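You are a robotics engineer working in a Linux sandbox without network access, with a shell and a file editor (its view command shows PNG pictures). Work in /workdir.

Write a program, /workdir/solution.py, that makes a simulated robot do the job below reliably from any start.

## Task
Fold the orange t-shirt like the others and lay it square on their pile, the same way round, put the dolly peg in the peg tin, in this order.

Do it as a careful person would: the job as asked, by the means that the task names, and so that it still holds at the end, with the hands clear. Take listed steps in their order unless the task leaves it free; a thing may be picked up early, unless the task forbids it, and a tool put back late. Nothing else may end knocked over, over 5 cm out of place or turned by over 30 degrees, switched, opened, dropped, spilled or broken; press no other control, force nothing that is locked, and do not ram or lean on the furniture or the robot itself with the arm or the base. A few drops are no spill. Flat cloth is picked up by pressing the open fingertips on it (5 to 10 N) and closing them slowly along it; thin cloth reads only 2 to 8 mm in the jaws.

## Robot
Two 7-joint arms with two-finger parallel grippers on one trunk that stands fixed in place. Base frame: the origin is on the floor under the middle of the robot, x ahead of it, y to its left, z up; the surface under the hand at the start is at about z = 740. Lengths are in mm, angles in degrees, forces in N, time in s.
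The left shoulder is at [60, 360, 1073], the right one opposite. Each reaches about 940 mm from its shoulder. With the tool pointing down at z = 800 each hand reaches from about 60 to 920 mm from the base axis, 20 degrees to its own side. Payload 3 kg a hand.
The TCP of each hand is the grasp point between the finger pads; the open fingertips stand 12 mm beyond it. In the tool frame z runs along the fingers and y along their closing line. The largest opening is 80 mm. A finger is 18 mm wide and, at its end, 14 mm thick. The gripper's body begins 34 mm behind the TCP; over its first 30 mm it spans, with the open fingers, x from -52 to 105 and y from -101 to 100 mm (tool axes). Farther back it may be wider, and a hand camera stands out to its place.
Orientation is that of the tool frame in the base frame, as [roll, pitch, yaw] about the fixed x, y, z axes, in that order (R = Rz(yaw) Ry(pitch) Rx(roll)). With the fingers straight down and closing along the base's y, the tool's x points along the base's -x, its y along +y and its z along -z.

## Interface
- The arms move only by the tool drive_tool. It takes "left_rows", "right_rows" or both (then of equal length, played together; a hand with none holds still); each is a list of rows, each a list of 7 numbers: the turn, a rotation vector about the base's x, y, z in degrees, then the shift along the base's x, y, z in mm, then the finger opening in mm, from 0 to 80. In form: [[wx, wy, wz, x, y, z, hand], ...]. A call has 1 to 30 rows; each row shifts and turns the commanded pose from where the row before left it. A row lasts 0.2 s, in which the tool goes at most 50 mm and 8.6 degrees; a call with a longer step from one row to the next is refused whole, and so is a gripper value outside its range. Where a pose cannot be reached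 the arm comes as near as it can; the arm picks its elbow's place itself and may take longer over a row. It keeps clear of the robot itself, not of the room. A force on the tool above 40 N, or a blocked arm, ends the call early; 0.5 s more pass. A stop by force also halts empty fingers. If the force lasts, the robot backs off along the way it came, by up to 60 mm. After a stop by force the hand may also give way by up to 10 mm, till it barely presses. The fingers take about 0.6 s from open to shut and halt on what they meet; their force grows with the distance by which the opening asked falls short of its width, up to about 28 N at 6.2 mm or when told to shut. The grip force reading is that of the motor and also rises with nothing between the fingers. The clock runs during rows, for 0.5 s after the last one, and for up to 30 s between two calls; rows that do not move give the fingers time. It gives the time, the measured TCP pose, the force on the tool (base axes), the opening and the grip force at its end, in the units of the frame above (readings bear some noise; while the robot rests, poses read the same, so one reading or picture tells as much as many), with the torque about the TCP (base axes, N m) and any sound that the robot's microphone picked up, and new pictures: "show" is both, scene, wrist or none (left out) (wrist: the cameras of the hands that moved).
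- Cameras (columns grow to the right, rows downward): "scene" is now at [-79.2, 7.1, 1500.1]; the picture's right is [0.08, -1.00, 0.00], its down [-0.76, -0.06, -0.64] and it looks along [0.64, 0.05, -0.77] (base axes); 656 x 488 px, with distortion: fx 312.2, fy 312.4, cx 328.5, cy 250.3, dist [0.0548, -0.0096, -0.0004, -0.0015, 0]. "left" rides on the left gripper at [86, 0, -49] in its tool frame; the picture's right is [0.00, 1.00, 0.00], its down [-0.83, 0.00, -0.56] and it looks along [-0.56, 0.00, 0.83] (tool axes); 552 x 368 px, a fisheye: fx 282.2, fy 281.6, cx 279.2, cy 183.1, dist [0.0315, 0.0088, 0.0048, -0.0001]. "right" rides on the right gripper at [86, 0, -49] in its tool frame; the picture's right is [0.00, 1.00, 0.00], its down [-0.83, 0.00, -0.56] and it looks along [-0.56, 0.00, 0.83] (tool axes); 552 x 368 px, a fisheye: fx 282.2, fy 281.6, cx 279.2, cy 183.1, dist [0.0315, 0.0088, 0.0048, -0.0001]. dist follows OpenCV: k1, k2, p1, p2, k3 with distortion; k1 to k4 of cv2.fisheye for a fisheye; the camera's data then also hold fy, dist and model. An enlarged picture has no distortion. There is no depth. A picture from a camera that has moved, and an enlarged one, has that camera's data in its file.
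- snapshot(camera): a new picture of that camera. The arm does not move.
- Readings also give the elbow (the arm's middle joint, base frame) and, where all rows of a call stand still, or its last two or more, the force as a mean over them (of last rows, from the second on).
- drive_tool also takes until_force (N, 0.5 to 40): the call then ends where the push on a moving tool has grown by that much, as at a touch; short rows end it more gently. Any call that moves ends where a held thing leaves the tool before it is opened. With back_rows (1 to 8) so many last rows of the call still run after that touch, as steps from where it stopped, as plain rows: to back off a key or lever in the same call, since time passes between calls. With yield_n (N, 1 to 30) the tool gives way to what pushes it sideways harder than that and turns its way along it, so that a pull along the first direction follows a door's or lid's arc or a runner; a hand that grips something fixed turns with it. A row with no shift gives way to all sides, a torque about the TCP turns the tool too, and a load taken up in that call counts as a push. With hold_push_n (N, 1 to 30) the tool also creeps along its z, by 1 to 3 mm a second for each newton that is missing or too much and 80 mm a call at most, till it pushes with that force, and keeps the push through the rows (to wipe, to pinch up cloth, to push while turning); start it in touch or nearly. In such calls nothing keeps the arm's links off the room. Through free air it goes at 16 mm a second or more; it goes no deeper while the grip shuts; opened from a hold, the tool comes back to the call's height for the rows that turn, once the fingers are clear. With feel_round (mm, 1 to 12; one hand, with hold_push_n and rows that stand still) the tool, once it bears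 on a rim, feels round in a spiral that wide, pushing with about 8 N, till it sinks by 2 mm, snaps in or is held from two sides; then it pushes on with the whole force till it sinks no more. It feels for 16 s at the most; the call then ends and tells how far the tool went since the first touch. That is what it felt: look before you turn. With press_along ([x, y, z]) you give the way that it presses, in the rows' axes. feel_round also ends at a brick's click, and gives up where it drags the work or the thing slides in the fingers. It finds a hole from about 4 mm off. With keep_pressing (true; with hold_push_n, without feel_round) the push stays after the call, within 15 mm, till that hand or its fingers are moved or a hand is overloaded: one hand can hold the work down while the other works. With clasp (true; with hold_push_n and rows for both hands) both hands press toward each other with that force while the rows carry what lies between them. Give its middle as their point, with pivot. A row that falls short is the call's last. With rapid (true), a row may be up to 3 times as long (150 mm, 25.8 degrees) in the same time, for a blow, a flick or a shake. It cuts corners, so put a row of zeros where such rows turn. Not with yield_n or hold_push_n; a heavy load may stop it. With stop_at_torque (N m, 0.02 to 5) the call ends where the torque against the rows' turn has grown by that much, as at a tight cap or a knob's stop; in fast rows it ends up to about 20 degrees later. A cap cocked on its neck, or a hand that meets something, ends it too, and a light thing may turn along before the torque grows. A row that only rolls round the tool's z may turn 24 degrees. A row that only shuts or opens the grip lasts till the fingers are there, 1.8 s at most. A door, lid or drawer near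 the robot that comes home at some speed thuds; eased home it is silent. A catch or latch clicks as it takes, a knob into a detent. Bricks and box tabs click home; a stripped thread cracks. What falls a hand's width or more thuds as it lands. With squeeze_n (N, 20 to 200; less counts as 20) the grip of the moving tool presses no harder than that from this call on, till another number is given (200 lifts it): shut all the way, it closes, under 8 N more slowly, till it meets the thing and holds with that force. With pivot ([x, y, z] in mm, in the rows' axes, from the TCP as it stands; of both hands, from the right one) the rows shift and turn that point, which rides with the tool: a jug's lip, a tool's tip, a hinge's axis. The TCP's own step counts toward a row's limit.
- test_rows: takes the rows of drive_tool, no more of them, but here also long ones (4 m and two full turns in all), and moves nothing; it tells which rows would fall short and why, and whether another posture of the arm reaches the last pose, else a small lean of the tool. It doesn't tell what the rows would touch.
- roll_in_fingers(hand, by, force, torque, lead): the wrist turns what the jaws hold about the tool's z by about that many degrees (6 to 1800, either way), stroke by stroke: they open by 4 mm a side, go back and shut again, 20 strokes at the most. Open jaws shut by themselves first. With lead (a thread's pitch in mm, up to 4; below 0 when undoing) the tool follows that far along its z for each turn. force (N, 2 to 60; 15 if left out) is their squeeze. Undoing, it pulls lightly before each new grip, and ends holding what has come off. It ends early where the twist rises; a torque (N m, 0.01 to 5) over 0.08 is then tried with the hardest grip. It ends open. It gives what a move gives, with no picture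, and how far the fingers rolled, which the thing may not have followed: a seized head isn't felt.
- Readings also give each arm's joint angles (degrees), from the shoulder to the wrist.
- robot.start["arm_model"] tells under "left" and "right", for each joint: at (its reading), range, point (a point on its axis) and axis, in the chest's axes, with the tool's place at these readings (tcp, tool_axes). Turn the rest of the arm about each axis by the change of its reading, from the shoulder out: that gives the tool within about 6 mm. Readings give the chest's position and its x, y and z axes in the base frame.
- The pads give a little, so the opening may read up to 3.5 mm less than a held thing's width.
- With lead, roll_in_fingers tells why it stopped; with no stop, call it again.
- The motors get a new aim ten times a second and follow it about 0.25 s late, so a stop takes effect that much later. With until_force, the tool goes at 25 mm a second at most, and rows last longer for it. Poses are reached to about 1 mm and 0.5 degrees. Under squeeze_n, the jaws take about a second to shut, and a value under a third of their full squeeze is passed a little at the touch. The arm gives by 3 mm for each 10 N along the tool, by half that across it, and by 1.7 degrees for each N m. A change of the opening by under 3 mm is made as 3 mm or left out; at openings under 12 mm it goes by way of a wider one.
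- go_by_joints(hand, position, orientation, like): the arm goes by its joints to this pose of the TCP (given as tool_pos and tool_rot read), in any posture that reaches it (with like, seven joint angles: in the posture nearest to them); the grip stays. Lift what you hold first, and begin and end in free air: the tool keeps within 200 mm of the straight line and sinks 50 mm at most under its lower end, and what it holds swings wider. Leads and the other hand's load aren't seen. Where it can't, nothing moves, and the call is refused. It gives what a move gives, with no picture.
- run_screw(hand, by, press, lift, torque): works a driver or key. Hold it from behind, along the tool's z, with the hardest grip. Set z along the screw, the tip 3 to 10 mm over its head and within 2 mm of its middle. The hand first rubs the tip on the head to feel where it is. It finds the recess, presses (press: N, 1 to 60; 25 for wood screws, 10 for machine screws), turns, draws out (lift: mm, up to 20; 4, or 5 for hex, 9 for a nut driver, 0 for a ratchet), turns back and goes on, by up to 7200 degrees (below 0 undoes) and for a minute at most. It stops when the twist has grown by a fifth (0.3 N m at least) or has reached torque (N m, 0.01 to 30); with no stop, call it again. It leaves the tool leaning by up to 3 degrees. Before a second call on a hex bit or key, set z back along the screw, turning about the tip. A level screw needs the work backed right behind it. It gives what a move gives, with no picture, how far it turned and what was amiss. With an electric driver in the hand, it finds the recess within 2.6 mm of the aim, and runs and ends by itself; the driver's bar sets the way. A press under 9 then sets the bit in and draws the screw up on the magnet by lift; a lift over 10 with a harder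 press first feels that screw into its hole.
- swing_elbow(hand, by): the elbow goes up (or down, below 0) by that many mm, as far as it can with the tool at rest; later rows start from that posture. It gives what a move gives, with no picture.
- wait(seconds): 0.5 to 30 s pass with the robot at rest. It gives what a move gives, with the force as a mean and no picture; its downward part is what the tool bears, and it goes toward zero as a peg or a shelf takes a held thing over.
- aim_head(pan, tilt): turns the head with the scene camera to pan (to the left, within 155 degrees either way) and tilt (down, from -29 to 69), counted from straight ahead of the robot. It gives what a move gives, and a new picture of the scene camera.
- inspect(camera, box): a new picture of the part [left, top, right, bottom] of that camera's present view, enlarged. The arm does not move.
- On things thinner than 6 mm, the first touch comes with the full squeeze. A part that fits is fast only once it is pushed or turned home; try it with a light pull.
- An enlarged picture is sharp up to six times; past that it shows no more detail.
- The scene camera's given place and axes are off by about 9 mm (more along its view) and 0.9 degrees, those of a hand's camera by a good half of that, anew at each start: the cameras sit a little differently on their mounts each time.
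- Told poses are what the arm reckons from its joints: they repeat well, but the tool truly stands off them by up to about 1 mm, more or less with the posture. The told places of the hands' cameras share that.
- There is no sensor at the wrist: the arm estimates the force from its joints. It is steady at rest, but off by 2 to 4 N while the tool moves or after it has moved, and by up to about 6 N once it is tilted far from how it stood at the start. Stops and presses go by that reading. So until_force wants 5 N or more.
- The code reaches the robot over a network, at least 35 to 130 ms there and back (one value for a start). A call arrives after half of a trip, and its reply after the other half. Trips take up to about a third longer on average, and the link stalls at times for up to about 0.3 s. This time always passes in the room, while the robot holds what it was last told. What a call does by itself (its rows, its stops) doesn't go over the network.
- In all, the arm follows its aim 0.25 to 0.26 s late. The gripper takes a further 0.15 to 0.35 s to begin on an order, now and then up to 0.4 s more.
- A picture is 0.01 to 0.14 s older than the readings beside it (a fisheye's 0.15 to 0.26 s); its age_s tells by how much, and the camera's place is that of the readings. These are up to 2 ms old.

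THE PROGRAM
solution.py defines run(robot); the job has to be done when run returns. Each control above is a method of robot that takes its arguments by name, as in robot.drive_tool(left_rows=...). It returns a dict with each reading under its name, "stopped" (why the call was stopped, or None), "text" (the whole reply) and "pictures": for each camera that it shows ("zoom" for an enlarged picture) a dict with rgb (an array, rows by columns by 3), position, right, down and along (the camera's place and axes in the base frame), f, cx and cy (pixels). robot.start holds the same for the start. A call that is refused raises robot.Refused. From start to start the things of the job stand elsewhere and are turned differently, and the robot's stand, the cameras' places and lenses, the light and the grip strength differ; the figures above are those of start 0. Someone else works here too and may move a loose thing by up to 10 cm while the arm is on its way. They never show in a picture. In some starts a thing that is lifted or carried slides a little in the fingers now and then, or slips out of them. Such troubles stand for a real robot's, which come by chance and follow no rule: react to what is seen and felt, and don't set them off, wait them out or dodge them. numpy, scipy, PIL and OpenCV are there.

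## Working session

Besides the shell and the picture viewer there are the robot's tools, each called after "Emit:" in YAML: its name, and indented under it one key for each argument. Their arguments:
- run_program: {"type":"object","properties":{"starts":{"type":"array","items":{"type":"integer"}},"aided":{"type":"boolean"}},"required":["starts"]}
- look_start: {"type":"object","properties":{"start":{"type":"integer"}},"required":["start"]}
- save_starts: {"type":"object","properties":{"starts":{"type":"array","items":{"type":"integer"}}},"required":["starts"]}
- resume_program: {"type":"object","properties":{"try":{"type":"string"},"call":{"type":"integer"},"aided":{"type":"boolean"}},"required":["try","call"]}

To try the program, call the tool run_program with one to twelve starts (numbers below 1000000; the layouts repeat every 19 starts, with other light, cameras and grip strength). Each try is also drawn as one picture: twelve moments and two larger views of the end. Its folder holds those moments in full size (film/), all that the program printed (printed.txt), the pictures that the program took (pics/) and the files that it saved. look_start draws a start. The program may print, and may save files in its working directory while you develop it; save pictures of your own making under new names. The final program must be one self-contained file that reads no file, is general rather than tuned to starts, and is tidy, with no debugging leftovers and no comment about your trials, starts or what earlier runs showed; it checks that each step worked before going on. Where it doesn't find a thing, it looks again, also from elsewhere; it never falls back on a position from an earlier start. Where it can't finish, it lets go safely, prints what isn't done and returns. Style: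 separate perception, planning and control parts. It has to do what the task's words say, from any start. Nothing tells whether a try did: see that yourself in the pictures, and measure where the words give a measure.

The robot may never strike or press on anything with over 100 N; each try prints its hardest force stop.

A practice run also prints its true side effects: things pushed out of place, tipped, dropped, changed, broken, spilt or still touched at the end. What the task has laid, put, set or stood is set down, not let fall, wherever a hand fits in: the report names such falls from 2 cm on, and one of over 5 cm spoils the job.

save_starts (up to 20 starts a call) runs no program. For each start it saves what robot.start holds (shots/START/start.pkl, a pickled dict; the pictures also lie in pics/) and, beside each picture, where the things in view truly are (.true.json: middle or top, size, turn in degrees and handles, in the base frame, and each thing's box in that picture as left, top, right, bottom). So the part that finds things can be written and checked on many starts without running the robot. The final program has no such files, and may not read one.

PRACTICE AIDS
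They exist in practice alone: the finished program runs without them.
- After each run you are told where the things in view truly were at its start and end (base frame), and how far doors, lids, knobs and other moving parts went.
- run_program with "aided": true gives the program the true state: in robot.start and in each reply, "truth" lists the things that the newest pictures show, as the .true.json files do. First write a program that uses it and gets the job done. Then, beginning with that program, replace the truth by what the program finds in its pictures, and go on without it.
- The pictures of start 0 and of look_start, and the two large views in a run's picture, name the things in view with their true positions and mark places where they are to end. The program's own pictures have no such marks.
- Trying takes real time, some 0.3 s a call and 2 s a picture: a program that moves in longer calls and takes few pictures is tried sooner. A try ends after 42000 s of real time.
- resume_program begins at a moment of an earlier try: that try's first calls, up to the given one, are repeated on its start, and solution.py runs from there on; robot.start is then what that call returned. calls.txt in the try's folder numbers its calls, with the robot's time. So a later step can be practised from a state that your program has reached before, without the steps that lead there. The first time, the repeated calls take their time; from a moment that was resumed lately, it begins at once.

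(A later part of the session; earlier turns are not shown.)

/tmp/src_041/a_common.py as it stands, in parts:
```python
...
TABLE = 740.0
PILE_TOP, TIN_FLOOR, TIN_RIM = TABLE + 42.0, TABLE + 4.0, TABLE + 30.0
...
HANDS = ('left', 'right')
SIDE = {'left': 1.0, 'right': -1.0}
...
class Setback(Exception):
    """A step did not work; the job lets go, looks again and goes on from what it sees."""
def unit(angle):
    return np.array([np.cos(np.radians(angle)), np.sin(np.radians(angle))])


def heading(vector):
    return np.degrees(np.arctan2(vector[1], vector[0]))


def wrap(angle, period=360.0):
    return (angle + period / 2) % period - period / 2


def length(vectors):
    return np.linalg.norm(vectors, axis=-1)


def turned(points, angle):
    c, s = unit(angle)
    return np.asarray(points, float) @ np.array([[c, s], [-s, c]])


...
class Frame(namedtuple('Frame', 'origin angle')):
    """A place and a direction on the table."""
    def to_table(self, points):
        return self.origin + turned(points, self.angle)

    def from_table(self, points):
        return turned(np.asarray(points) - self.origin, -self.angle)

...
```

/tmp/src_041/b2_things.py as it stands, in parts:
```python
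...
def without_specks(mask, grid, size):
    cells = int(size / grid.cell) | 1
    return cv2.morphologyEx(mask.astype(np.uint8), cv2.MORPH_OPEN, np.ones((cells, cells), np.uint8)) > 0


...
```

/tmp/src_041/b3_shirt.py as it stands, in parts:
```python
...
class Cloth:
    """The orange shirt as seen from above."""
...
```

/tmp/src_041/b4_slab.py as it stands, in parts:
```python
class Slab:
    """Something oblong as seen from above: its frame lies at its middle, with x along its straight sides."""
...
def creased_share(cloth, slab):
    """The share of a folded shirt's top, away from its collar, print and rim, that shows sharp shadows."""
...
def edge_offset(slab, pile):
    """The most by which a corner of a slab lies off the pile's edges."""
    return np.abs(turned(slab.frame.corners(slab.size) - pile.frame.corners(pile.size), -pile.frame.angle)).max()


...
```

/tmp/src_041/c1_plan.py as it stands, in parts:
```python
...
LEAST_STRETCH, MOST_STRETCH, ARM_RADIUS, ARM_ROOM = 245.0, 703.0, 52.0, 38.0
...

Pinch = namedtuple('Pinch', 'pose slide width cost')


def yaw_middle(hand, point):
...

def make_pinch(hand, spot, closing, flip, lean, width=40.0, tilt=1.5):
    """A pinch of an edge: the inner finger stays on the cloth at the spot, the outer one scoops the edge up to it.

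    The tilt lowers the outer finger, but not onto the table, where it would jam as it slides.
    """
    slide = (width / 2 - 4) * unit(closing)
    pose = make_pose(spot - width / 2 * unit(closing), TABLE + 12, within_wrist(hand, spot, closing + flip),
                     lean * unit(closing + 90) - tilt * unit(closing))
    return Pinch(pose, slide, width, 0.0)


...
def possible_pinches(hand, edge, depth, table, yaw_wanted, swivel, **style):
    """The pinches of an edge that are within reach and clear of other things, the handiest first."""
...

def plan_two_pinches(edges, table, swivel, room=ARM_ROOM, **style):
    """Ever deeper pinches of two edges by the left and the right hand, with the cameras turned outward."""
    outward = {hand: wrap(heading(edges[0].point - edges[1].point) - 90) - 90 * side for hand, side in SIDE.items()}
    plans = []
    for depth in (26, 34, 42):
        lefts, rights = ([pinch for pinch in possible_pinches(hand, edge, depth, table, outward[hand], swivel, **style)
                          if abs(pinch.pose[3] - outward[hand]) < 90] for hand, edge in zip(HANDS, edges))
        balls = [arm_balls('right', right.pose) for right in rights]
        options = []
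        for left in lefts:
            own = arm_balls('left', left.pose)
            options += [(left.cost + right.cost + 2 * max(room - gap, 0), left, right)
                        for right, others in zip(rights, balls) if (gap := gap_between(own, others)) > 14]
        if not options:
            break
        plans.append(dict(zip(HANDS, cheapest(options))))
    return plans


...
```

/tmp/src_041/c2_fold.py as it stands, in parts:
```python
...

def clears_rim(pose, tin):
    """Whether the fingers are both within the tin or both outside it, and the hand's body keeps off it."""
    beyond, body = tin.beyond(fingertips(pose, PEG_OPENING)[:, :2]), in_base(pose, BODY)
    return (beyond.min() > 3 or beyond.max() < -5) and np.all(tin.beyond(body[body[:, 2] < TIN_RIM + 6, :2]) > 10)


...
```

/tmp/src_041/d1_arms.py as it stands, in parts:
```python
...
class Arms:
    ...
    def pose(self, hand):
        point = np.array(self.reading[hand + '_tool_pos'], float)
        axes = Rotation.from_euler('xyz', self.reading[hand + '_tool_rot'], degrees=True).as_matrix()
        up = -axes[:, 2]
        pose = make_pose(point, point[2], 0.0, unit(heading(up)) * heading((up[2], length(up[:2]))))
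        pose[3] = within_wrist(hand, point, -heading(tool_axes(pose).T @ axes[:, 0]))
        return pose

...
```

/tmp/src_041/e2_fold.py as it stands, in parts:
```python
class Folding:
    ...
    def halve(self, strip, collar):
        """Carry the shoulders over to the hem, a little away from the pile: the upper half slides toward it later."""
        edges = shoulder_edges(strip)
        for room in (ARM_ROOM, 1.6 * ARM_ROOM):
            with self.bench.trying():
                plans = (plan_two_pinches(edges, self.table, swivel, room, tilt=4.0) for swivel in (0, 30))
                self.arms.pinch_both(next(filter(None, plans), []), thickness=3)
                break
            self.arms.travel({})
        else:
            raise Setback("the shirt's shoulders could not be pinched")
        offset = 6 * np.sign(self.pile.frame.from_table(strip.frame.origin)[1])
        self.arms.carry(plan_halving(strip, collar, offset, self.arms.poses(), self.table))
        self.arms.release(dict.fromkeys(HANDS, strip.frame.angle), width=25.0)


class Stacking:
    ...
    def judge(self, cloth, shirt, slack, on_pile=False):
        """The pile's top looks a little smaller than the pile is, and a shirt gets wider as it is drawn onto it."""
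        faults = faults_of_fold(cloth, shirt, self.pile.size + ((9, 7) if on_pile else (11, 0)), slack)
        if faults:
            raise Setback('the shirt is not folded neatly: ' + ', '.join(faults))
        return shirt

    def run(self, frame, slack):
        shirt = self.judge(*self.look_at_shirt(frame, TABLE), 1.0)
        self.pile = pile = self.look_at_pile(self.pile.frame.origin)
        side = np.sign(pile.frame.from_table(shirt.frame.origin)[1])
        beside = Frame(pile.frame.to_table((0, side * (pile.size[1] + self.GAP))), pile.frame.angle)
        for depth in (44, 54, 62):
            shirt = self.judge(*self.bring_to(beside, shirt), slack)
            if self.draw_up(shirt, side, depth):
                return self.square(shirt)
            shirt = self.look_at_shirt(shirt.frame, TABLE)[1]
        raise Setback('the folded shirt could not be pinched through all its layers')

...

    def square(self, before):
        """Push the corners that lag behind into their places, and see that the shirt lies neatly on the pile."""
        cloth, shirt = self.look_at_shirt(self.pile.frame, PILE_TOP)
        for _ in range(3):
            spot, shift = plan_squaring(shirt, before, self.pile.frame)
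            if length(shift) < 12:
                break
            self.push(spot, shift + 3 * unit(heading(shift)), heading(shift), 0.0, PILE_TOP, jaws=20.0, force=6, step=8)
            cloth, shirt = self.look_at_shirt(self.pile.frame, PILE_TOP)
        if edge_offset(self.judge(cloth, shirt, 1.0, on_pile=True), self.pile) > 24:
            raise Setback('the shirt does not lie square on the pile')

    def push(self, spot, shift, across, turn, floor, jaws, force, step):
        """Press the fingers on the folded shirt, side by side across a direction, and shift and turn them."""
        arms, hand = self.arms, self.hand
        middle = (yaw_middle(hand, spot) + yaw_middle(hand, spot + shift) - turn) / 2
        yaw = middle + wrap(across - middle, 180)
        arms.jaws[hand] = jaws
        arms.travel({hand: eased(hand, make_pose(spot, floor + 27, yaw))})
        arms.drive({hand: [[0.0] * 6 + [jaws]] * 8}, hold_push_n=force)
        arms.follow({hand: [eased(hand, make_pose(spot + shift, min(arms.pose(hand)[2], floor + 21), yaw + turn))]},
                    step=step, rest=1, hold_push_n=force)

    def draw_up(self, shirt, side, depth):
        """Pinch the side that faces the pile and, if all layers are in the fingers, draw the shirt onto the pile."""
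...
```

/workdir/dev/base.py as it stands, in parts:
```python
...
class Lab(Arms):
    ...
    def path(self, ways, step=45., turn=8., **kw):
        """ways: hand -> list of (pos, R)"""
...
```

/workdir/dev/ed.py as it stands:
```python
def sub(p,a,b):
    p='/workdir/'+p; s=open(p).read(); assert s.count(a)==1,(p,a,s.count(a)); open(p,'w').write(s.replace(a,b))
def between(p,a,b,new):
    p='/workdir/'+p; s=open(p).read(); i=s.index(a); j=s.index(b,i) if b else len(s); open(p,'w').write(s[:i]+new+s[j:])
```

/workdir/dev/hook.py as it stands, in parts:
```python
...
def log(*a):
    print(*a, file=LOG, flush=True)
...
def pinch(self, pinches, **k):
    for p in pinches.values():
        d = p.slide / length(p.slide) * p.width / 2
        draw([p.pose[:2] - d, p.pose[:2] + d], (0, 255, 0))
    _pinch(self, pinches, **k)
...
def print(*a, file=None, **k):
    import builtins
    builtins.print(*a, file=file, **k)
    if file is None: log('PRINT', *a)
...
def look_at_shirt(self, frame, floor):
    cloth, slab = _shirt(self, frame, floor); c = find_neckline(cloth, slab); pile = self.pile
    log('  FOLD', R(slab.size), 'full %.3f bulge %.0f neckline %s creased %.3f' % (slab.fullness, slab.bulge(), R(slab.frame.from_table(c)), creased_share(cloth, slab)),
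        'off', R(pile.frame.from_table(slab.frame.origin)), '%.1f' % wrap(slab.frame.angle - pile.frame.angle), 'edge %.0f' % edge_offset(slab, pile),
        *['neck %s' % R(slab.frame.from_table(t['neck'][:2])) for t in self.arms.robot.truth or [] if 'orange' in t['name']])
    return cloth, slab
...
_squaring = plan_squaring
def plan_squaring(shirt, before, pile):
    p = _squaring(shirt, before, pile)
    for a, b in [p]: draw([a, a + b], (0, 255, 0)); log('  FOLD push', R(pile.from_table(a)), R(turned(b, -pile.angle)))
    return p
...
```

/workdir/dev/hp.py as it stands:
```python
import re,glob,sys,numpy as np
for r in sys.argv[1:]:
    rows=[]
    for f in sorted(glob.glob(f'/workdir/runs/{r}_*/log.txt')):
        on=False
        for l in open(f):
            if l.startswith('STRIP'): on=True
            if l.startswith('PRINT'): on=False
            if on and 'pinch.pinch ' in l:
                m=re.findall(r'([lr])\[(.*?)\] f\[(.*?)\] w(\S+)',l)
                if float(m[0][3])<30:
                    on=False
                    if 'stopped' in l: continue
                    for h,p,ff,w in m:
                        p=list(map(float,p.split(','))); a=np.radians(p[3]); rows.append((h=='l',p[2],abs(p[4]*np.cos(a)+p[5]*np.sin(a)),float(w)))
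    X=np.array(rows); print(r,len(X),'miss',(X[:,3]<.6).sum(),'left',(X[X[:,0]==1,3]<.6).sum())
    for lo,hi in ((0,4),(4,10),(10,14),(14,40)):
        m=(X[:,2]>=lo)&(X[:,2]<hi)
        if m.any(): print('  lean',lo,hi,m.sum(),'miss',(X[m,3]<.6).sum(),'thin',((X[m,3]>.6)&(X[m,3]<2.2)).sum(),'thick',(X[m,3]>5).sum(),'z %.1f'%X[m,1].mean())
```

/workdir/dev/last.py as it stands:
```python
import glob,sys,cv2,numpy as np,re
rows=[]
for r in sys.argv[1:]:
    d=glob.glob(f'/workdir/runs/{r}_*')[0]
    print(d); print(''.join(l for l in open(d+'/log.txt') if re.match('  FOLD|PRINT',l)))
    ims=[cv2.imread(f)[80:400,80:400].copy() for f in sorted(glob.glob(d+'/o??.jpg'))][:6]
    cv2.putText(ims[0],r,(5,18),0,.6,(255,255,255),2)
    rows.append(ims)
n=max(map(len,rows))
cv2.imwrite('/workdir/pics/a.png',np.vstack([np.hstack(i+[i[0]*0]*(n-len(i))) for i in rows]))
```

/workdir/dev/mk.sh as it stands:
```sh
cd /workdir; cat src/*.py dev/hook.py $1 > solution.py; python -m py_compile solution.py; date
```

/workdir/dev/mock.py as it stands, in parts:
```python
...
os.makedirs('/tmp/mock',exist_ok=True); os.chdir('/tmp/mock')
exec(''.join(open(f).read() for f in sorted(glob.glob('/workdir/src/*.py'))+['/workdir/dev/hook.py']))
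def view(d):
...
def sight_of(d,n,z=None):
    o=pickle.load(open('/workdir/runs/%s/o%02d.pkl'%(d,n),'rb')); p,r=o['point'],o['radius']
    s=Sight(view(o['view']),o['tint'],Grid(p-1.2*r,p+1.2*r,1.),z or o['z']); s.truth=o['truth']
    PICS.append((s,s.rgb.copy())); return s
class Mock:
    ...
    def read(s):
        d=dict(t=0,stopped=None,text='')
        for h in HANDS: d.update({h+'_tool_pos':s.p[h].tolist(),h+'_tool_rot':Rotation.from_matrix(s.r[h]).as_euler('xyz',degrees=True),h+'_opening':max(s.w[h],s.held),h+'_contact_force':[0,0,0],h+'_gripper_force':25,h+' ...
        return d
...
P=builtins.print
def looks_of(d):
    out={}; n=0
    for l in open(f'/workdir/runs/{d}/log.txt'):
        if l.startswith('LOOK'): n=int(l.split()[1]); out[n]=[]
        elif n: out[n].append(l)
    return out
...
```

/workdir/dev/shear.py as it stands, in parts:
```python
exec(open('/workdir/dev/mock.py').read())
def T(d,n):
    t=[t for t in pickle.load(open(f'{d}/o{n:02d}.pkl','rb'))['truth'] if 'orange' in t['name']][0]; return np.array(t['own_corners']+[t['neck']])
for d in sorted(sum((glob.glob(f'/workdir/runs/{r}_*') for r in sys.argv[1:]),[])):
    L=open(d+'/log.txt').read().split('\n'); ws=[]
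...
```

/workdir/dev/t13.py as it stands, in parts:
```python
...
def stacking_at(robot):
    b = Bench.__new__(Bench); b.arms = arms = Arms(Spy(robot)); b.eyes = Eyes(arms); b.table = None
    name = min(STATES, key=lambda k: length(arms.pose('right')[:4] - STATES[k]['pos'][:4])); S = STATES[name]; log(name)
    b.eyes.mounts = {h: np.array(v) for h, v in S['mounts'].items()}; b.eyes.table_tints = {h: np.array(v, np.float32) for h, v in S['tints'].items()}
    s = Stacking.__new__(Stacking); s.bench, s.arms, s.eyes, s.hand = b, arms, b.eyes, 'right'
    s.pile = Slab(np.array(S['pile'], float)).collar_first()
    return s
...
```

View /workdir/pics/a.png

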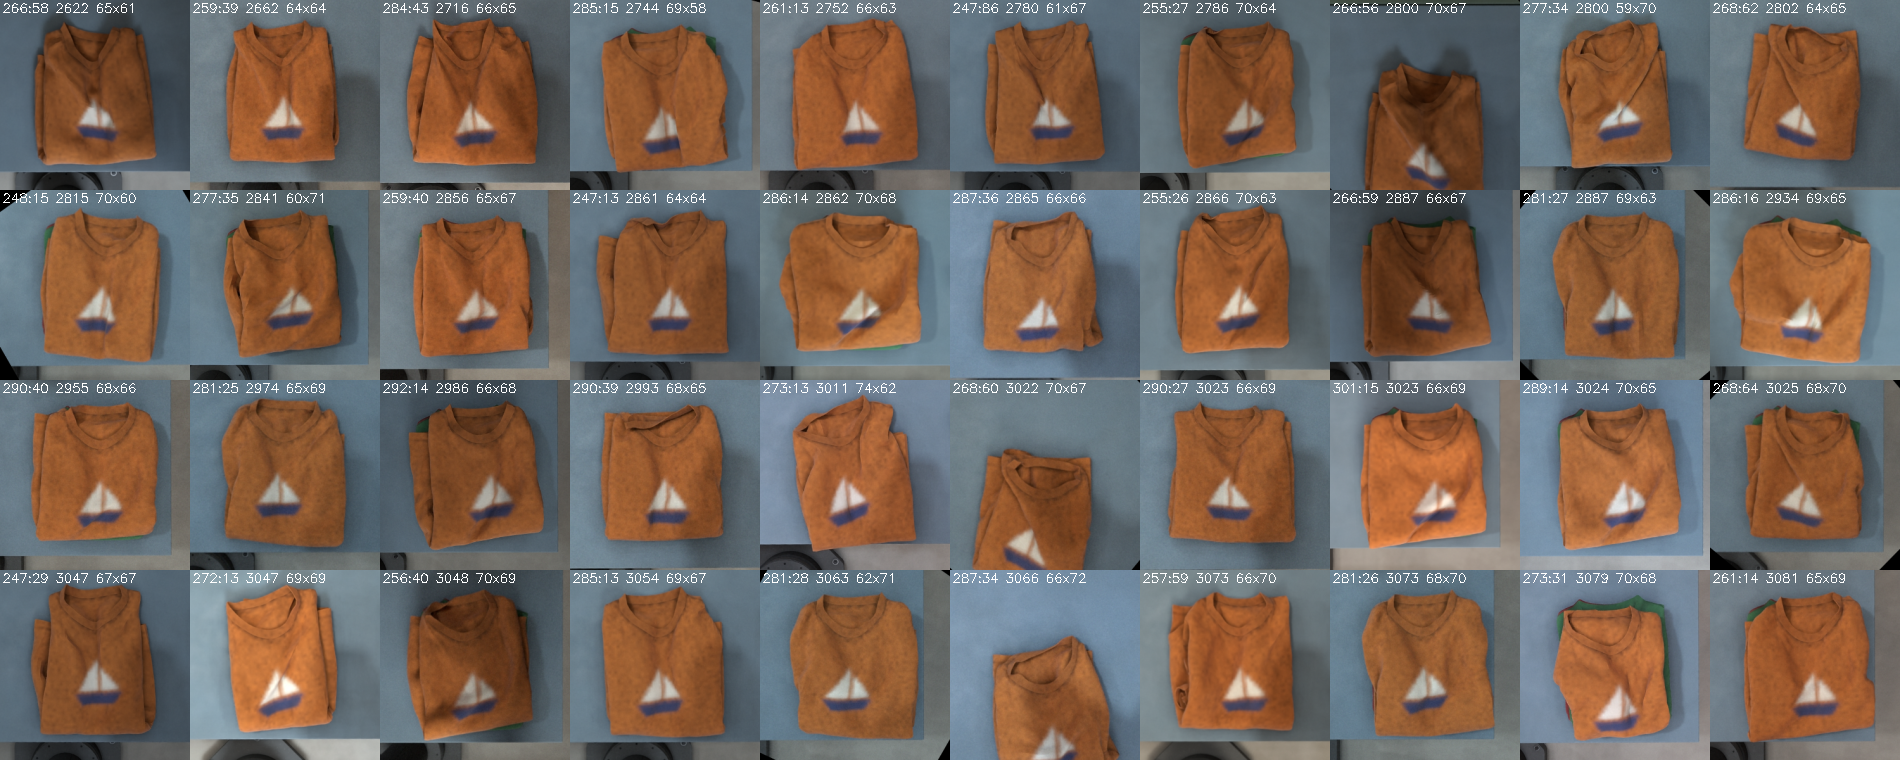

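```bash
cd /workdir && cat > /tmp/pz.py <<'E'
exec(open('/workdir/dev/mock.py').read())
rows=[]
for d in sorted(sum((glob.glob(f'/workdir/runs/{r}_*') for r in sys.argv[1:]),[])):
    d=os.path.basename(d); L=looks_of(d)
    for n,ls in L.items():
        if 'STACKED\n' not in ls: continue
        a=float(re.search(r'SLAB \[.*?\] (\S+)',''.join(ls))[1])
        s=sight_of(d,n); c=Cloth(s); sl=Slab(c.outline,a)
        m=without_specks((c.depth>6)&~s.orange,c.grid,5)
        pts=sl.frame.from_table(c.grid.points[m])
        t=[t for t in s.truth if 'orange' in t['name']][0]
        im=s.rgb.transpose(1,0,2)[::-1,::-1,::-1][90:390,90:390]; im=cv2.resize(im,(240,240),interpolation=cv2.INTER_AREA)
        cv2.putText(im,'%s z%d %dx%d c%.3f'%(d[-3:],t['top_z'],*np.ptp(pts,axis=0),creased_share(c,sl)),(2,12),0,.45,(255,255,255),1)
        rows.append((t['top_z'],im))
P(t)
rows.sort(key=lambda r:r[0])
ims=[r[1] for r in rows]
while len(ims)%7: ims.append(ims[0]*0)
cv2.imwrite('/workdir/pics/a.png',np.vstack([np.hstack(ims[i:i+7]) for i in range(0,len(ims),7)]))
E
python /tmp/pz.py 037 038 041
```

```text
{'name': 'orange t-shirt', 'centre': [362.0, -661.0, 795.0], 'corners': [[270.0, -570.0, 794.0], [280.0, -754.0, 797.0], [471.0, -744.0, 795.0], [464.0, -566.0, 791.0]], 'top_z': 818.0, 'own_corners': [[449.0, -631.0, 791.0], [450.0, -696.0, 793.0], [358.0, -612.0, 790.0], [365.0, -700.0, 797.0]], 'lies_open': 0.27, 'neck': [475.0, -674.0, 783.0]}
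```

View /workdir/pics/a.png

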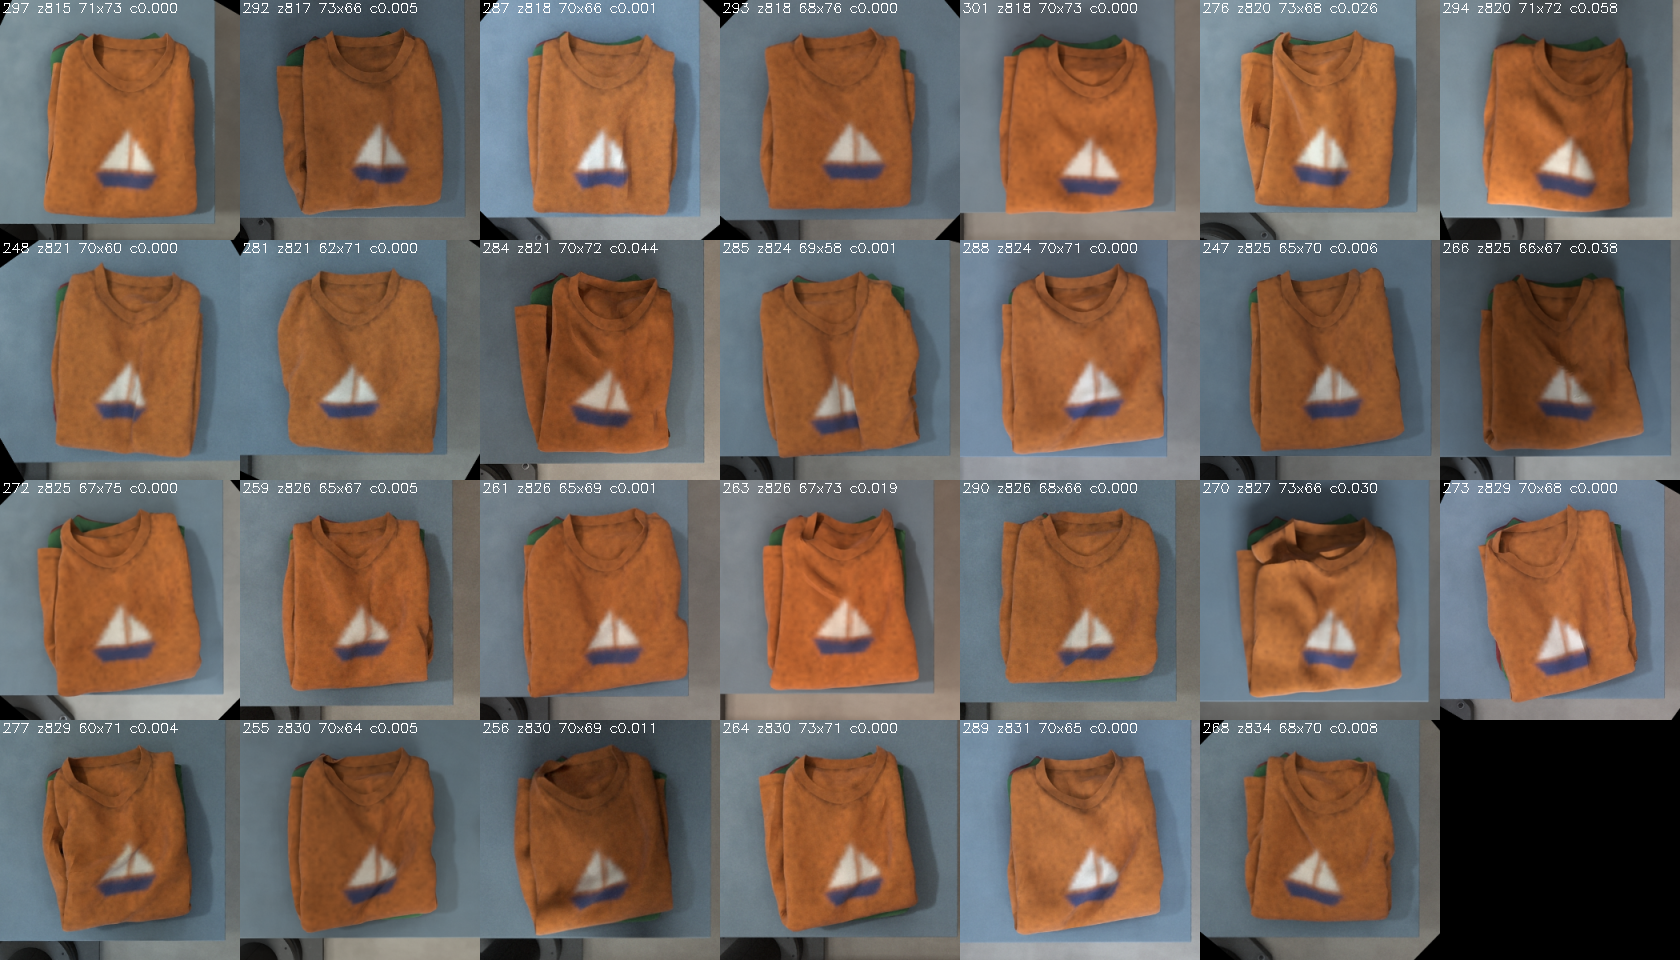

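```bash
cd /workdir && grep -h LOOK runs/04[34]*/log.txt | awk '{print $2,$NF}' | tr '\n' ';'; echo; cat > /tmp/tz.py <<'E'
import re,glob,sys
for f in sorted(sum((glob.glob(f'/workdir/runs/{r}_*/log.txt') for r in sys.argv[1:]),[])):
    seq=None
    for l in list(open(f))+['PRINT']:
        if l.startswith('LOOK'):
            n=int(l.split()[1]); z=l.split()[-1]
            if seq is not None: seq.append('%d'%(float(z)-782))
        if 'FOLD push' in l and seq: seq.append(l[11:].strip().replace(' ',''))
        if 'draw_up.carry' in l and seq is None: seq=[f.split('/')[3].replace('_start',':')+':%d'%n,'%d'%(float(z)-740)]
        if seq and (l.startswith('PRINT') or l.startswith('STACKED')): print(' | '.join(seq),l.strip()[-20:]); seq=None
E
python /tmp/tz.py 037 038 041; grep -E "draw_up" runs/043*/log.txt
```

```text
1 776.0;2 823.0;3 821.0;4 823.0;1 776.0;2 823.0;3 820.0;4 820.0;
037:247:86 | 39 | 43 | [-69,-71][-7,9] STACKED
037:248:13 | 42 | 44 | [-79,-74][-10,16] | 39 | [-80,47][3,10] STACKED
037:255:26 | 42 | 48 | [-63,-65][-12,5] STACKED
037:256:39 | 44 | 48 | [-60,-62][-13,2] STACKED
037:259:39 | 44 | 44 | [-75,-52][-6,2] STACKED
037:261:13 | 39 | 44 | [-75,-74][-7,7] STACKED
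037:263:45 | 38 | 44 | [-74,-67][-12,3] STACKED
037:264:13 | 42 | 48 | [-62,-59][-14,3] STACKED
038:266:58 | 42 | 43 | [-70,-70][-9,6] STACKED
038:268:45 | 43 | 45 | [-66,-55][-20,5] | 43 | [-75,-53][-10,4] is not in the middle
038:268:62 | 59 | 53 | [-80,45][12,11] | 52 | [-66,-60][-3,4] STACKED
038:269:13 | 43 | 47 | [-73,-62][-16,2] | 40 | [-87,-57][-2,-3] y: its size is wrong
038:270:44 | 46 | 51 | [-59,-73][-20,4] | 45 | [-87,65][10,5] STACKED
038:272:25 | 38 | 45 | [-97,43][13,14] | 43 | [-71,-62][-8,1] STACKED
038:273:29 | 50 | 50 | [-57,-55][-18,9] | 48 | [-83,45][11,0] e square on the pile
038:273:50 | 53 | 48 | [-61,-61][-10,8] | 47 | [-93,44][8,6] STACKED
038:276:13 | 41 | 45 | [-70,-58][-13,5] | 38 | [-74,55][4,-1] STACKED
038:277:34 | 49 | 47 | [-71,-49][-10,-4] STACKED
038:281:25 | 40 | 46 | [-75,-77][-12,16] | 39 | [-80,53][9,13] | 39 | [-73,61][3,5] STACKED
038:284:23 | 40 | 46 | [-73,-75][-9,6] y: its size is wrong
038:284:68 | 40 | 51 | [-66,-56][-14,0] | 39 | [-84,51][6,-2] STACKED
041:285:13 | 39 | 54 | [-64,-71][-23,9] | 42 | [-89,53][9,6] STACKED
041:286:13 | 48 | 54 | [-58,-75][-28,10] | 43 | [-78,68][13,-1] | 42 | [-75,68][11,-1] something sticks out
041:286:39 | 33 | 46 | [-63,-81][-12,12] | 35 | [-85,48][1,9] something sticks out
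041:287:13 | 39 | 48 | [-68,-63][-16,8] | 38 | [-78,60][10,-3] is not in the middle
041:287:49 | 34 | 43 | [-69,-76][-13,14] | 36 | [-89,50][8,9] STACKED
041:288:13 | 39 | 42 | [-72,-72][-4,3] STACKED
041:289:13 | 44 | 49 | [-69,-65][-8,6] STACKED
041:290:39 | 42 | 44 | [-62,-63][-9,-3] STACKED
041:292:13 | 36 | 41 | [-70,-70][-14,4] | 35 | [-81,55][3,2] STACKED
041:293:13 | 37 | 41 | [-73,-58][-11,-9] | 36 | [-79,-57][-5,-10] STACKED
041:294:13 | 39 | 48 | [-64,-59][-22,-3] | 38 | [-79,-58][-6,-4] STACKED
041:297:13 | 33 | 45 | [-66,-78][-19,10] | 33 | [-91,-61][6,-6] STACKED
041:301:14 | 34 | 49 | [-64,-64][-21,1] | 36 | [-81,-59][-4,-4] STACKED
t=365/12 draw_up.pinch.pinch r[466, -352, 764, 6, 1, -7] f[0, -1, 2] w60.0 g0 
t=369/45 draw_up.pinch.pinch r[463, -326, 760, 7, 1, -7] f[1, -3, 5] w8.8 g10 
t=370/55 draw_up.pinch.pinch r[463, -326, 760, 7, 1, -7] f[1, -3, 7] w8.8 g10 
t=374/92 draw_up.carry r[490, -618, 809, 6, 0, 0] f[0, 1, 3] w8.2 g8 
t=375/106 _run_code.draw_up.release r[490, -617, 808, 6, 0, 0] f[1, 0, 1] w40.2 g0 
t=376/117 draw_up.release r[492, -641, 877, 6, 0, 0] f[1, -2, 0] w40.2 g0 
```

View /workdir/runs/041_start289/film.png

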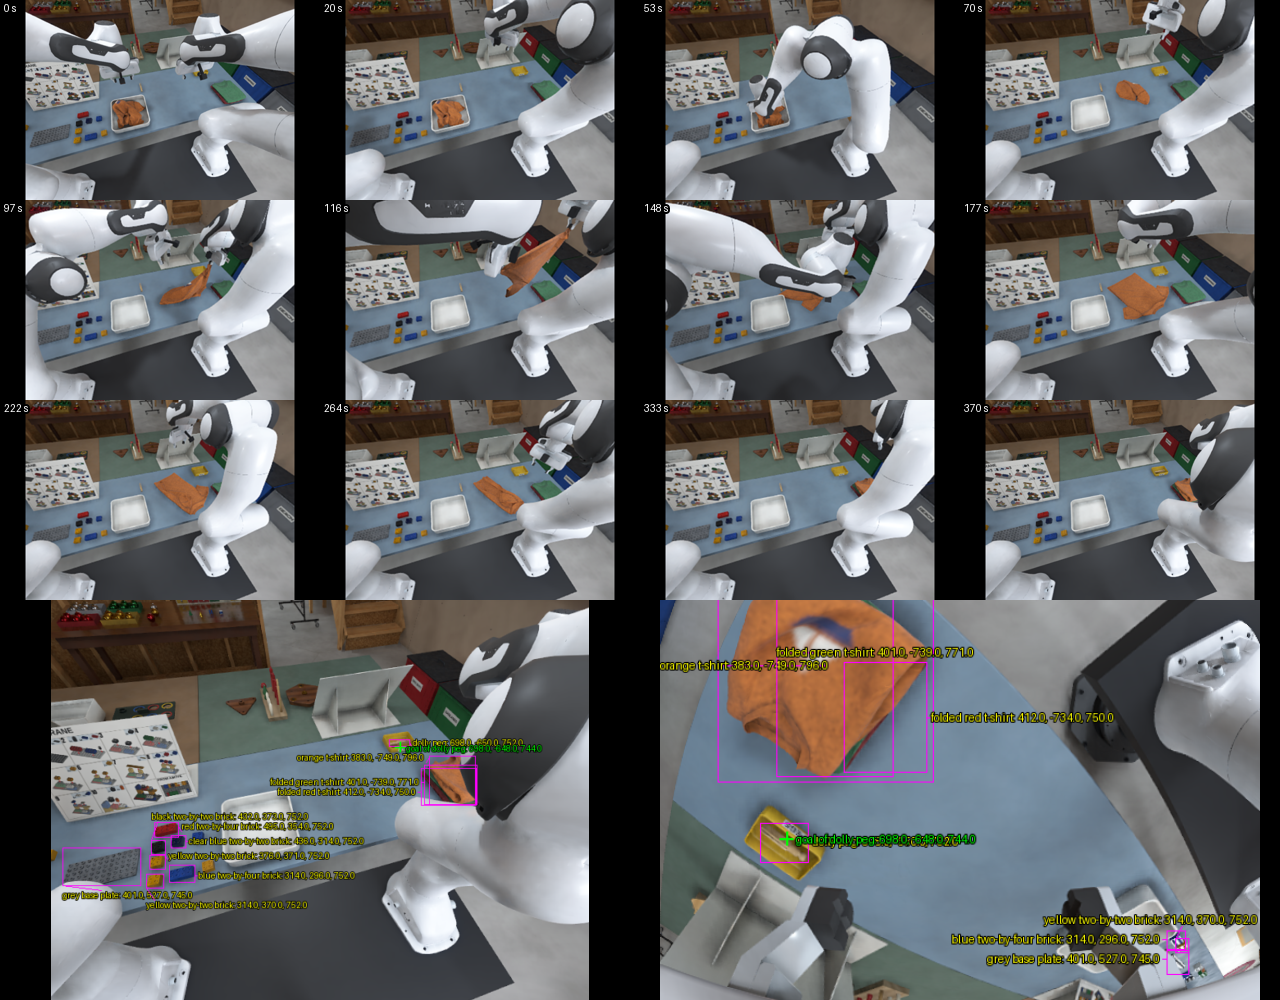

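```bash
cd /workdir && python - <<'E'
exec(open('dev/ed.py').read())
between('src/c2_fold.py','def plan_squaring(','def clears_rim(','''def plan_squaring(shirt, before, pile, side):
    """Where to press and how to push a corner at the fold, to give the shirt on the pile the shape it had before."""
    diagonal = unit(135 * side)
    want, have = (outline[np.argsort(outline @ diagonal)[-15:]].mean(0)
                  for outline in (before.frame.from_table(before.outline), pile.from_table(shirt.outline)))
    return pile.to_table(have - 36 * diagonal), turned(np.clip(want - have, (-30, -7), (30, 7)), pile.angle)


''')
between('src/e2_fold.py','    def square(','    def push(','''    def square(self, before, pinched, slack):
        """Smooth the side that was pinched, push lagging corners into place and see that the shirt lies neatly."""
        pile = self.pile.frame
        cloth, shirt = self.look_at_shirt(pile, PILE_TOP)
        for side, least in ((pinched, 0), (-pinched, 12), (pinched, 12)):
            spot, shift = plan_squaring(shirt, before, pile, side)
            if length(shift) >= least:
                way = heading(shift)
                self.push(spot, shift + 3 * unit(way), way, 0.0, PILE_TOP, jaws=20.0, force=6, step=8)
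                cloth, shirt = self.look_at_shirt(pile, PILE_TOP)
        if edge_offset(self.judge(cloth, shirt, slack, on_pile=True), self.pile) > 24:
            raise Setback('the shirt does not lie square on the pile')

''')
sub('src/e2_fold.py','return self.square(shirt)','return self.square(shirt, -side, min(slack + 0.5, 1.0))')
sub('src/e2_fold.py','offset = 6 * np.sign','offset = 12 * np.sign')
sub('src/e2_fold.py','for room in (ARM_ROOM, 1.6 * ARM_ROOM):','for room in (1.4 * ARM_ROOM, 1.9 * ARM_ROOM):')
sub('src/e2_fold.py','swivel, room, tilt=4.0)','swivel, room, width=44.0, tilt=4.0)')
between('src/c1_plan.py','def plan_two_pinches(','        balls = [','''def plan_two_pinches(edges, table, swivel, room=ARM_ROOM, width=PINCH_WIDTH, **style):
    """Ever deeper pinches of two edges by the left and the right hand, with the cameras turned outward."""
    outward = {hand: wrap(heading(edges[0].point - edges[1].point) - 90) - 90 * side for hand, side in SIDE.items()}
    plans = []
    for depth in (width - 14, width - 6, width + 2):
        lefts, rights = (
            [pinch for pinch in possible_pinches(hand, edge, depth, table, outward[hand], swivel, width=width, **style)
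             if abs(pinch.pose[3] - outward[hand]) < 90] for hand, edge in zip(HANDS, edges))
''')
sub('src/c1_plan.py','lean, width=40.0, tilt=1.5','lean, width=PINCH_WIDTH, tilt=1.5')
sub('src/c1_plan.py',"Pinch = namedtuple('Pinch', 'pose slide width cost')\n","Pinch = namedtuple('Pinch', 'pose slide width cost')\nPINCH_WIDTH = 40.0\n")
sub('dev/hook.py','def plan_squaring(shirt, before, pile):\n    p = _squaring(shirt, before, pile)','def plan_squaring(shirt, before, pile, side):\n    p = _squaring(shirt, before, pile, side)')
E
diff -r /tmp/src_041 src; awk 'length>120' src/*.py; cat /tmp/q.py; python /tmp/q.py; python dev/hp.py 034 037 038 041
```

```text
diff -r /tmp/src_041/c1_plan.py src/c1_plan.py
17a18
> PINCH_WIDTH = 40.0
171c172
< def make_pinch(hand, spot, closing, flip, lean, width=40.0, tilt=1.5):
---
> def make_pinch(hand, spot, closing, flip, lean, width=PINCH_WIDTH, tilt=1.5):
206c207
< def plan_two_pinches(edges, table, swivel, room=ARM_ROOM, **style):
---
> def plan_two_pinches(edges, table, swivel, room=ARM_ROOM, width=PINCH_WIDTH, **style):
210,212c211,214
<     for depth in (26, 34, 42):
<         lefts, rights = ([pinch for pinch in possible_pinches(hand, edge, depth, table, outward[hand], swivel, **style)
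<                           if abs(pinch.pose[3] - outward[hand]) < 90] for hand, edge in zip(HANDS, edges))
---
>     for depth in (width - 14, width - 6, width + 2):
>         lefts, rights = (
>             [pinch for pinch in possible_pinches(hand, edge, depth, table, outward[hand], swivel, width=width, **style)
>              if abs(pinch.pose[3] - outward[hand]) < 90] for hand, edge in zip(HANDS, edges))
diff -r /tmp/src_041/c2_fold.py src/c2_fold.py
92,99c92,97
< def plan_squaring(shirt, before, pile):
<     """Where to press and how to push the corner at the fold that is most out of the shape the shirt had before."""
<     pushes = []
<     for diagonal in unit(pile.angle + np.array([225, 135])).T:
<         want, have = (outline[np.argsort(outline @ diagonal)[-15:]].mean(0)
<                       for outline in (pile.to_table(before.frame.from_table(before.outline)), shirt.outline))
<         pushes.append((-length(want - have), have - 36 * diagonal, want - have))
<     return cheapest(pushes)
---
> def plan_squaring(shirt, before, pile, side):
>     """Where to press and how to push a corner at the fold, to give the shirt on the pile the shape it had before."""
>     diagonal = unit(135 * side)
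>     want, have = (outline[np.argsort(outline @ diagonal)[-15:]].mean(0)
>                   for outline in (before.frame.from_table(before.outline), pile.from_table(shirt.outline)))
>     return pile.to_table(have - 36 * diagonal), turned(np.clip(want - have, (-30, -7), (30, 7)), pile.angle)
diff -r /tmp/src_041/e2_fold.py src/e2_fold.py
50c50
<         for room in (ARM_ROOM, 1.6 * ARM_ROOM):
---
>         for room in (1.4 * ARM_ROOM, 1.9 * ARM_ROOM):
52c52
<                 plans = (plan_two_pinches(edges, self.table, swivel, room, tilt=4.0) for swivel in (0, 30))
---
>                 plans = (plan_two_pinches(edges, self.table, swivel, room, width=44.0, tilt=4.0) for swivel in (0, 30))
58c58
<         offset = 6 * np.sign(self.pile.frame.from_table(strip.frame.origin)[1])
---
>         offset = 12 * np.sign(self.pile.frame.from_table(strip.frame.origin)[1])
98c98
<                 return self.square(shirt)
---
>                 return self.square(shirt, -side, min(slack + 0.5, 1.0))
115,124c115,125
<     def square(self, before):
<         """Push the corners that lag behind into their places, and see that the shirt lies neatly on the pile."""
<         cloth, shirt = self.look_at_shirt(self.pile.frame, PILE_TOP)
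<         for _ in range(3):
<             spot, shift = plan_squaring(shirt, before, self.pile.frame)
<             if length(shift) < 12:
<                 break
<             self.push(spot, shift + 3 * unit(heading(shift)), heading(shift), 0.0, PILE_TOP, jaws=20.0, force=6, step=8)
<             cloth, shirt = self.look_at_shirt(self.pile.frame, PILE_TOP)
<         if edge_offset(self.judge(cloth, shirt, 1.0, on_pile=True), self.pile) > 24:
---
>     def square(self, before, pinched, slack):
>         """Smooth the side that was pinched, push lagging corners into place and see that the shirt lies neatly."""
>         pile = self.pile.frame
>         cloth, shirt = self.look_at_shirt(pile, PILE_TOP)
>         for side, least in ((pinched, 0), (-pinched, 12), (pinched, 12)):
>             spot, shift = plan_squaring(shirt, before, pile, side)
>             if length(shift) >= least:
>                 way = heading(shift)
>                 self.push(spot, shift + 3 * unit(way), way, 0.0, PILE_TOP, jaws=20.0, force=6, step=8)
>                 cloth, shirt = self.look_at_shirt(pile, PILE_TOP)
>         if edge_offset(self.judge(cloth, shirt, slack, on_pile=True), self.pile) > 24:
exec(open('/workdir/dev/mock.py').read())
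import builtins
P=builtins.print
V['lax']=True; Mock.truth=None
for s,ns in ((227,(1,6,7,8,9,10,11,12,13,15,16,17,18,18)),(212,(1,6,7,8,9,10)),(213,(1,7,8,9,10,11)),(225,(1,6,7,8,9,10)),(214,(1,7,8,9,10,11,12,13,14,15,15,15))):
    d=f'031_start{s}'; b=Bench.__new__(Bench); b.arms=Arms(Mock()); b.table=table_of(d); b.lane=plan_lane(b.table)
    b.eyes=MockEyes(d,ns); b.eyes.glance=b.eyes.look
    K=Stacking(b); t=time.time()
    try:
        f=Folding(b,K.pile).run(*Spreading(b).run()); P(s,f,time.time()-t)
        b.arms.robot.held=7
        K.run(f,0)
    except (Setback,StopIteration) as e: P('->',e)
227 Frame(origin=array([748.5, -21.8]), angle=np.float64(9.766532723904637)) 7.925486326217651
-> the shirt does not lie square on the pile
212 Frame(origin=array([ 678.9, -257.6]), angle=np.float64(22.638553815961156)) 9.380042552947998
-> 
Setback: the orange shirt is not in sight
-> 
-> 
214 Frame(origin=array([673.3, -93.3]), angle=np.float64(18.740789160212444)) 6.391832590103149
034 34 miss 1 left 0
  lean 0 4 4 miss 0 thin 0 thick 2 z 756.0
  lean 4 10 10 miss 0 thin 1 thick 4 z 756.3
  lean 10 14 7 miss 1 thin 0 thick 1 z 757.3
  lean 14 40 13 miss 0 thin 2 thick 5 z 757.8
037 42 miss 0 left 0
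  lean 0 4 6 miss 0 thin 1 thick 1 z 756.0
  lean 4 10 16 miss 0 thin 2 thick 3 z 756.6
  lean 10 14 4 miss 0 thin 0 thick 3 z 757.0
  lean 14 40 16 miss 0 thin 1 thick 7 z 757.6
038 48 miss 8 left 6
  lean 0 4 12 miss 1 thin 1 thick 3 z 756.8
  lean 4 10 12 miss 2 thin 2 thick 2 z 757.1
  lean 10 14 7 miss 2 thin 0 thick 0 z 757.3
  lean 14 40 17 miss 3 thin 5 thick 3 z 757.9
041 42 miss 7 left 5
  lean 0 4 9 miss 0 thin 0 thick 3 z 756.0
  lean 4 10 11 miss 4 thin 1 thick 2 z 759.7
  lean 10 14 7 miss 1 thin 1 thick 3 z 757.0
  lean 14 40 15 miss 2 thin 2 thick 0 z 757.7
```

```bash
cd /workdir && cat > dev/t13b.py <<'E'
def run(robot):
    s = stacking_at(robot)
    cloth, shirt = s.look_at_shirt(Frame(s.pile.frame.to_table((0, 280)), s.pile.frame.angle), TABLE)
    s.draw_up(shirt, 1, 44)
    try: s.square(shirt, -1.0, 0.5)
    except Setback as e: print(e)
E
cat dev/states.py dev/t13b.py > dev/t13.py; sh dev/mk.sh dev/t13.py
cat > dev/unused.py <<'E'
import ast,glob,collections
src=''.join(open(f).read() for f in sorted(glob.glob('/workdir/src/*.py'))); tree=ast.parse(src)
loads=collections.Counter()
for n in ast.walk(tree):
    if isinstance(n,ast.Name) and isinstance(n.ctx,ast.Load): loads[n.id]+=1
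    if isinstance(n,ast.Attribute) and isinstance(n.ctx,ast.Load): loads[n.attr]+=1
for n in ast.walk(tree):
    name=None
    if isinstance(n,(ast.FunctionDef,ast.ClassDef)): name=n.name
    if isinstance(n,ast.Name) and isinstance(n.ctx,ast.Store): name=n.id
    if isinstance(n,ast.Attribute) and isinstance(n.ctx,ast.Store): name=n.attr
    if isinstance(n,ast.alias): name=n.asname or n.name
    if name and not loads[name] and name not in('_','__init__'): print('unused',name,n.lineno)
    if isinstance(n,ast.FunctionDef):
        used={m.id for m in ast.walk(n) if isinstance(m,ast.Name) and isinstance(m.ctx,ast.Load)}
        for a in [a.arg for a in n.args.args]+[m.id for m in ast.walk(n) if isinstance(m,ast.Name) and isinstance(m.ctx,ast.Store)]:
            if a not in used and a not in('_','self'): print('unused local',n.name,a)
print(len(src.split('\n')),'lines')
E
python dev/unused.py
```

```text
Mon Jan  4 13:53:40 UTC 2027
unused area 380
1758 lines
```

Emit:
resume_program:
  try: "041_start292"
  call: 160
  aided: true

```text
start 292: the program ran to its end; ended at 394 s after 22 calls; force stops 0; side effects: none; picture: runs/045_start292/film.png
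truly, at the start (base frame, mm): orange t-shirt middle [542.0, 218.0, 770.0], its own corners (two of the hem, then the upper outer ends) [[512.0, 230.0, 746.0], [504.0, 205.0, 746.0], [566.0, 131.0, 745.0], [441.0, 280.0, 745.0]], the middle of its top edge [551.0, 265.0, 745.0], 25% lying open; dolly peg middle [803.0, 256.0, 748.0], turned -41.0 degrees; peg tin top [763.0, -512.0, 744.0], turned -63.0 degrees; shallow laundry basket middle [531.0, 204.0, 765.0], turned -82.0 degrees; yellow two-by-two brick middle [416.0, 420.0, 752.0], turned 94.0 degrees; blue two-by-two brick middle [533.0, 451.0, 752.0], turned 87.0 degrees; clear blue two-by-two brick middle [536.0, 514.0, 752.0], turned -94.0 degrees; blue two-by-four brick middle [414.0, 496.0, 752.0], turned -91.0 degrees; red two-by-four brick middle [595.0, 554.0, 752.0], turned 91.0 degrees; black two-by-two brick middle [532.0, 573.0, 752.0], turned 94.0 degrees; yellow two-by-two brick middle [476.0, 571.0, 752.0], turned -92.0 degrees; folded green t-shirt middle [496.0, -548.0, 771.0], turned -85.0 degrees; peg tin middle [763.0, -512.0, 755.0], turned -63.0 degrees
truly, at the end (base frame, mm): orange t-shirt middle [475.0, -557.0, 794.0], its own corners (two of the hem, then the upper outer ends) [[549.0, -514.0, 790.0], [563.0, -566.0, 791.0], [456.0, -531.0, 788.0], [472.0, -580.0, 792.0]], the middle of its top edge [596.0, -553.0, 783.0], 28% lying open; dolly peg middle [803.0, 256.0, 748.0], turned -41.0 degrees; peg tin top [763.0, -512.0, 744.0], turned -63.0 degrees; yellow two-by-two brick middle [414.0, 571.0, 752.0], turned 86.0 degrees; folded green t-shirt middle [496.0, -549.0, 771.0], turned -85.0 degrees; blue two-by-four brick middle [414.0, 496.0, 752.0], turned -91.0 degrees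; folded red t-shirt middle [508.0, -541.0, 750.0], turned -88.0 degrees; yellow two-by-two brick middle [476.0, 571.0, 752.0], turned -92.0 degrees; yellow two-by-two brick middle [416.0, 420.0, 752.0], turned 94.0 degrees; black two-by-two brick middle [532.0, 573.0, 752.0], turned 94.0 degrees; grey base plate middle [501.0, 727.0, 745.0], turned 90.0 degrees; clear blue two-by-two brick middle [536.0, 514.0, 752.0], turned -94.0 degrees; blue two-by-two brick middle [533.0, 451.0, 752.0], turned 87.0 degrees; peg tin middle [763.0, -512.0, 755.0], turned -63.0 degrees; red two-by-four brick middle [595.0, 554.0, 752.0], turned 91.0 degrees
the shirt is not folded neatly: its collar is not in the middle
```

```bash
cd /workdir; python dev/last.py 045; grep -h LOOK runs/045*/log.txt | awk '{print $2,$NF}'
```

```text
/workdir/runs/045_start292
  FOLD [227, 194] full 0.883 bulge 5 neckline [60, -16] creased 0.000 off [3, 280] -0.1 edge 287 neck [110, -11]
  FOLD [223, 200] full 0.876 bulge 8 neckline [60, -18] creased 0.003 off [0, 0] 1.0 edge 13 neck [104, -15]
  FOLD push [-72, -70] [-12, 4]
  FOLD [224, 200] full 0.889 bulge 3 neckline [59, -22] creased 0.003 off [-1, -1] 0.4 edge 12 neck [104, -16]
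  FOLD push [-83, 54] [5, 3]
  FOLD push [-82, -63] [-2, -2]
PRINT the shirt is not folded neatly: its collar is not in the middle

1 776.0
2 824.0
3 819.0
```

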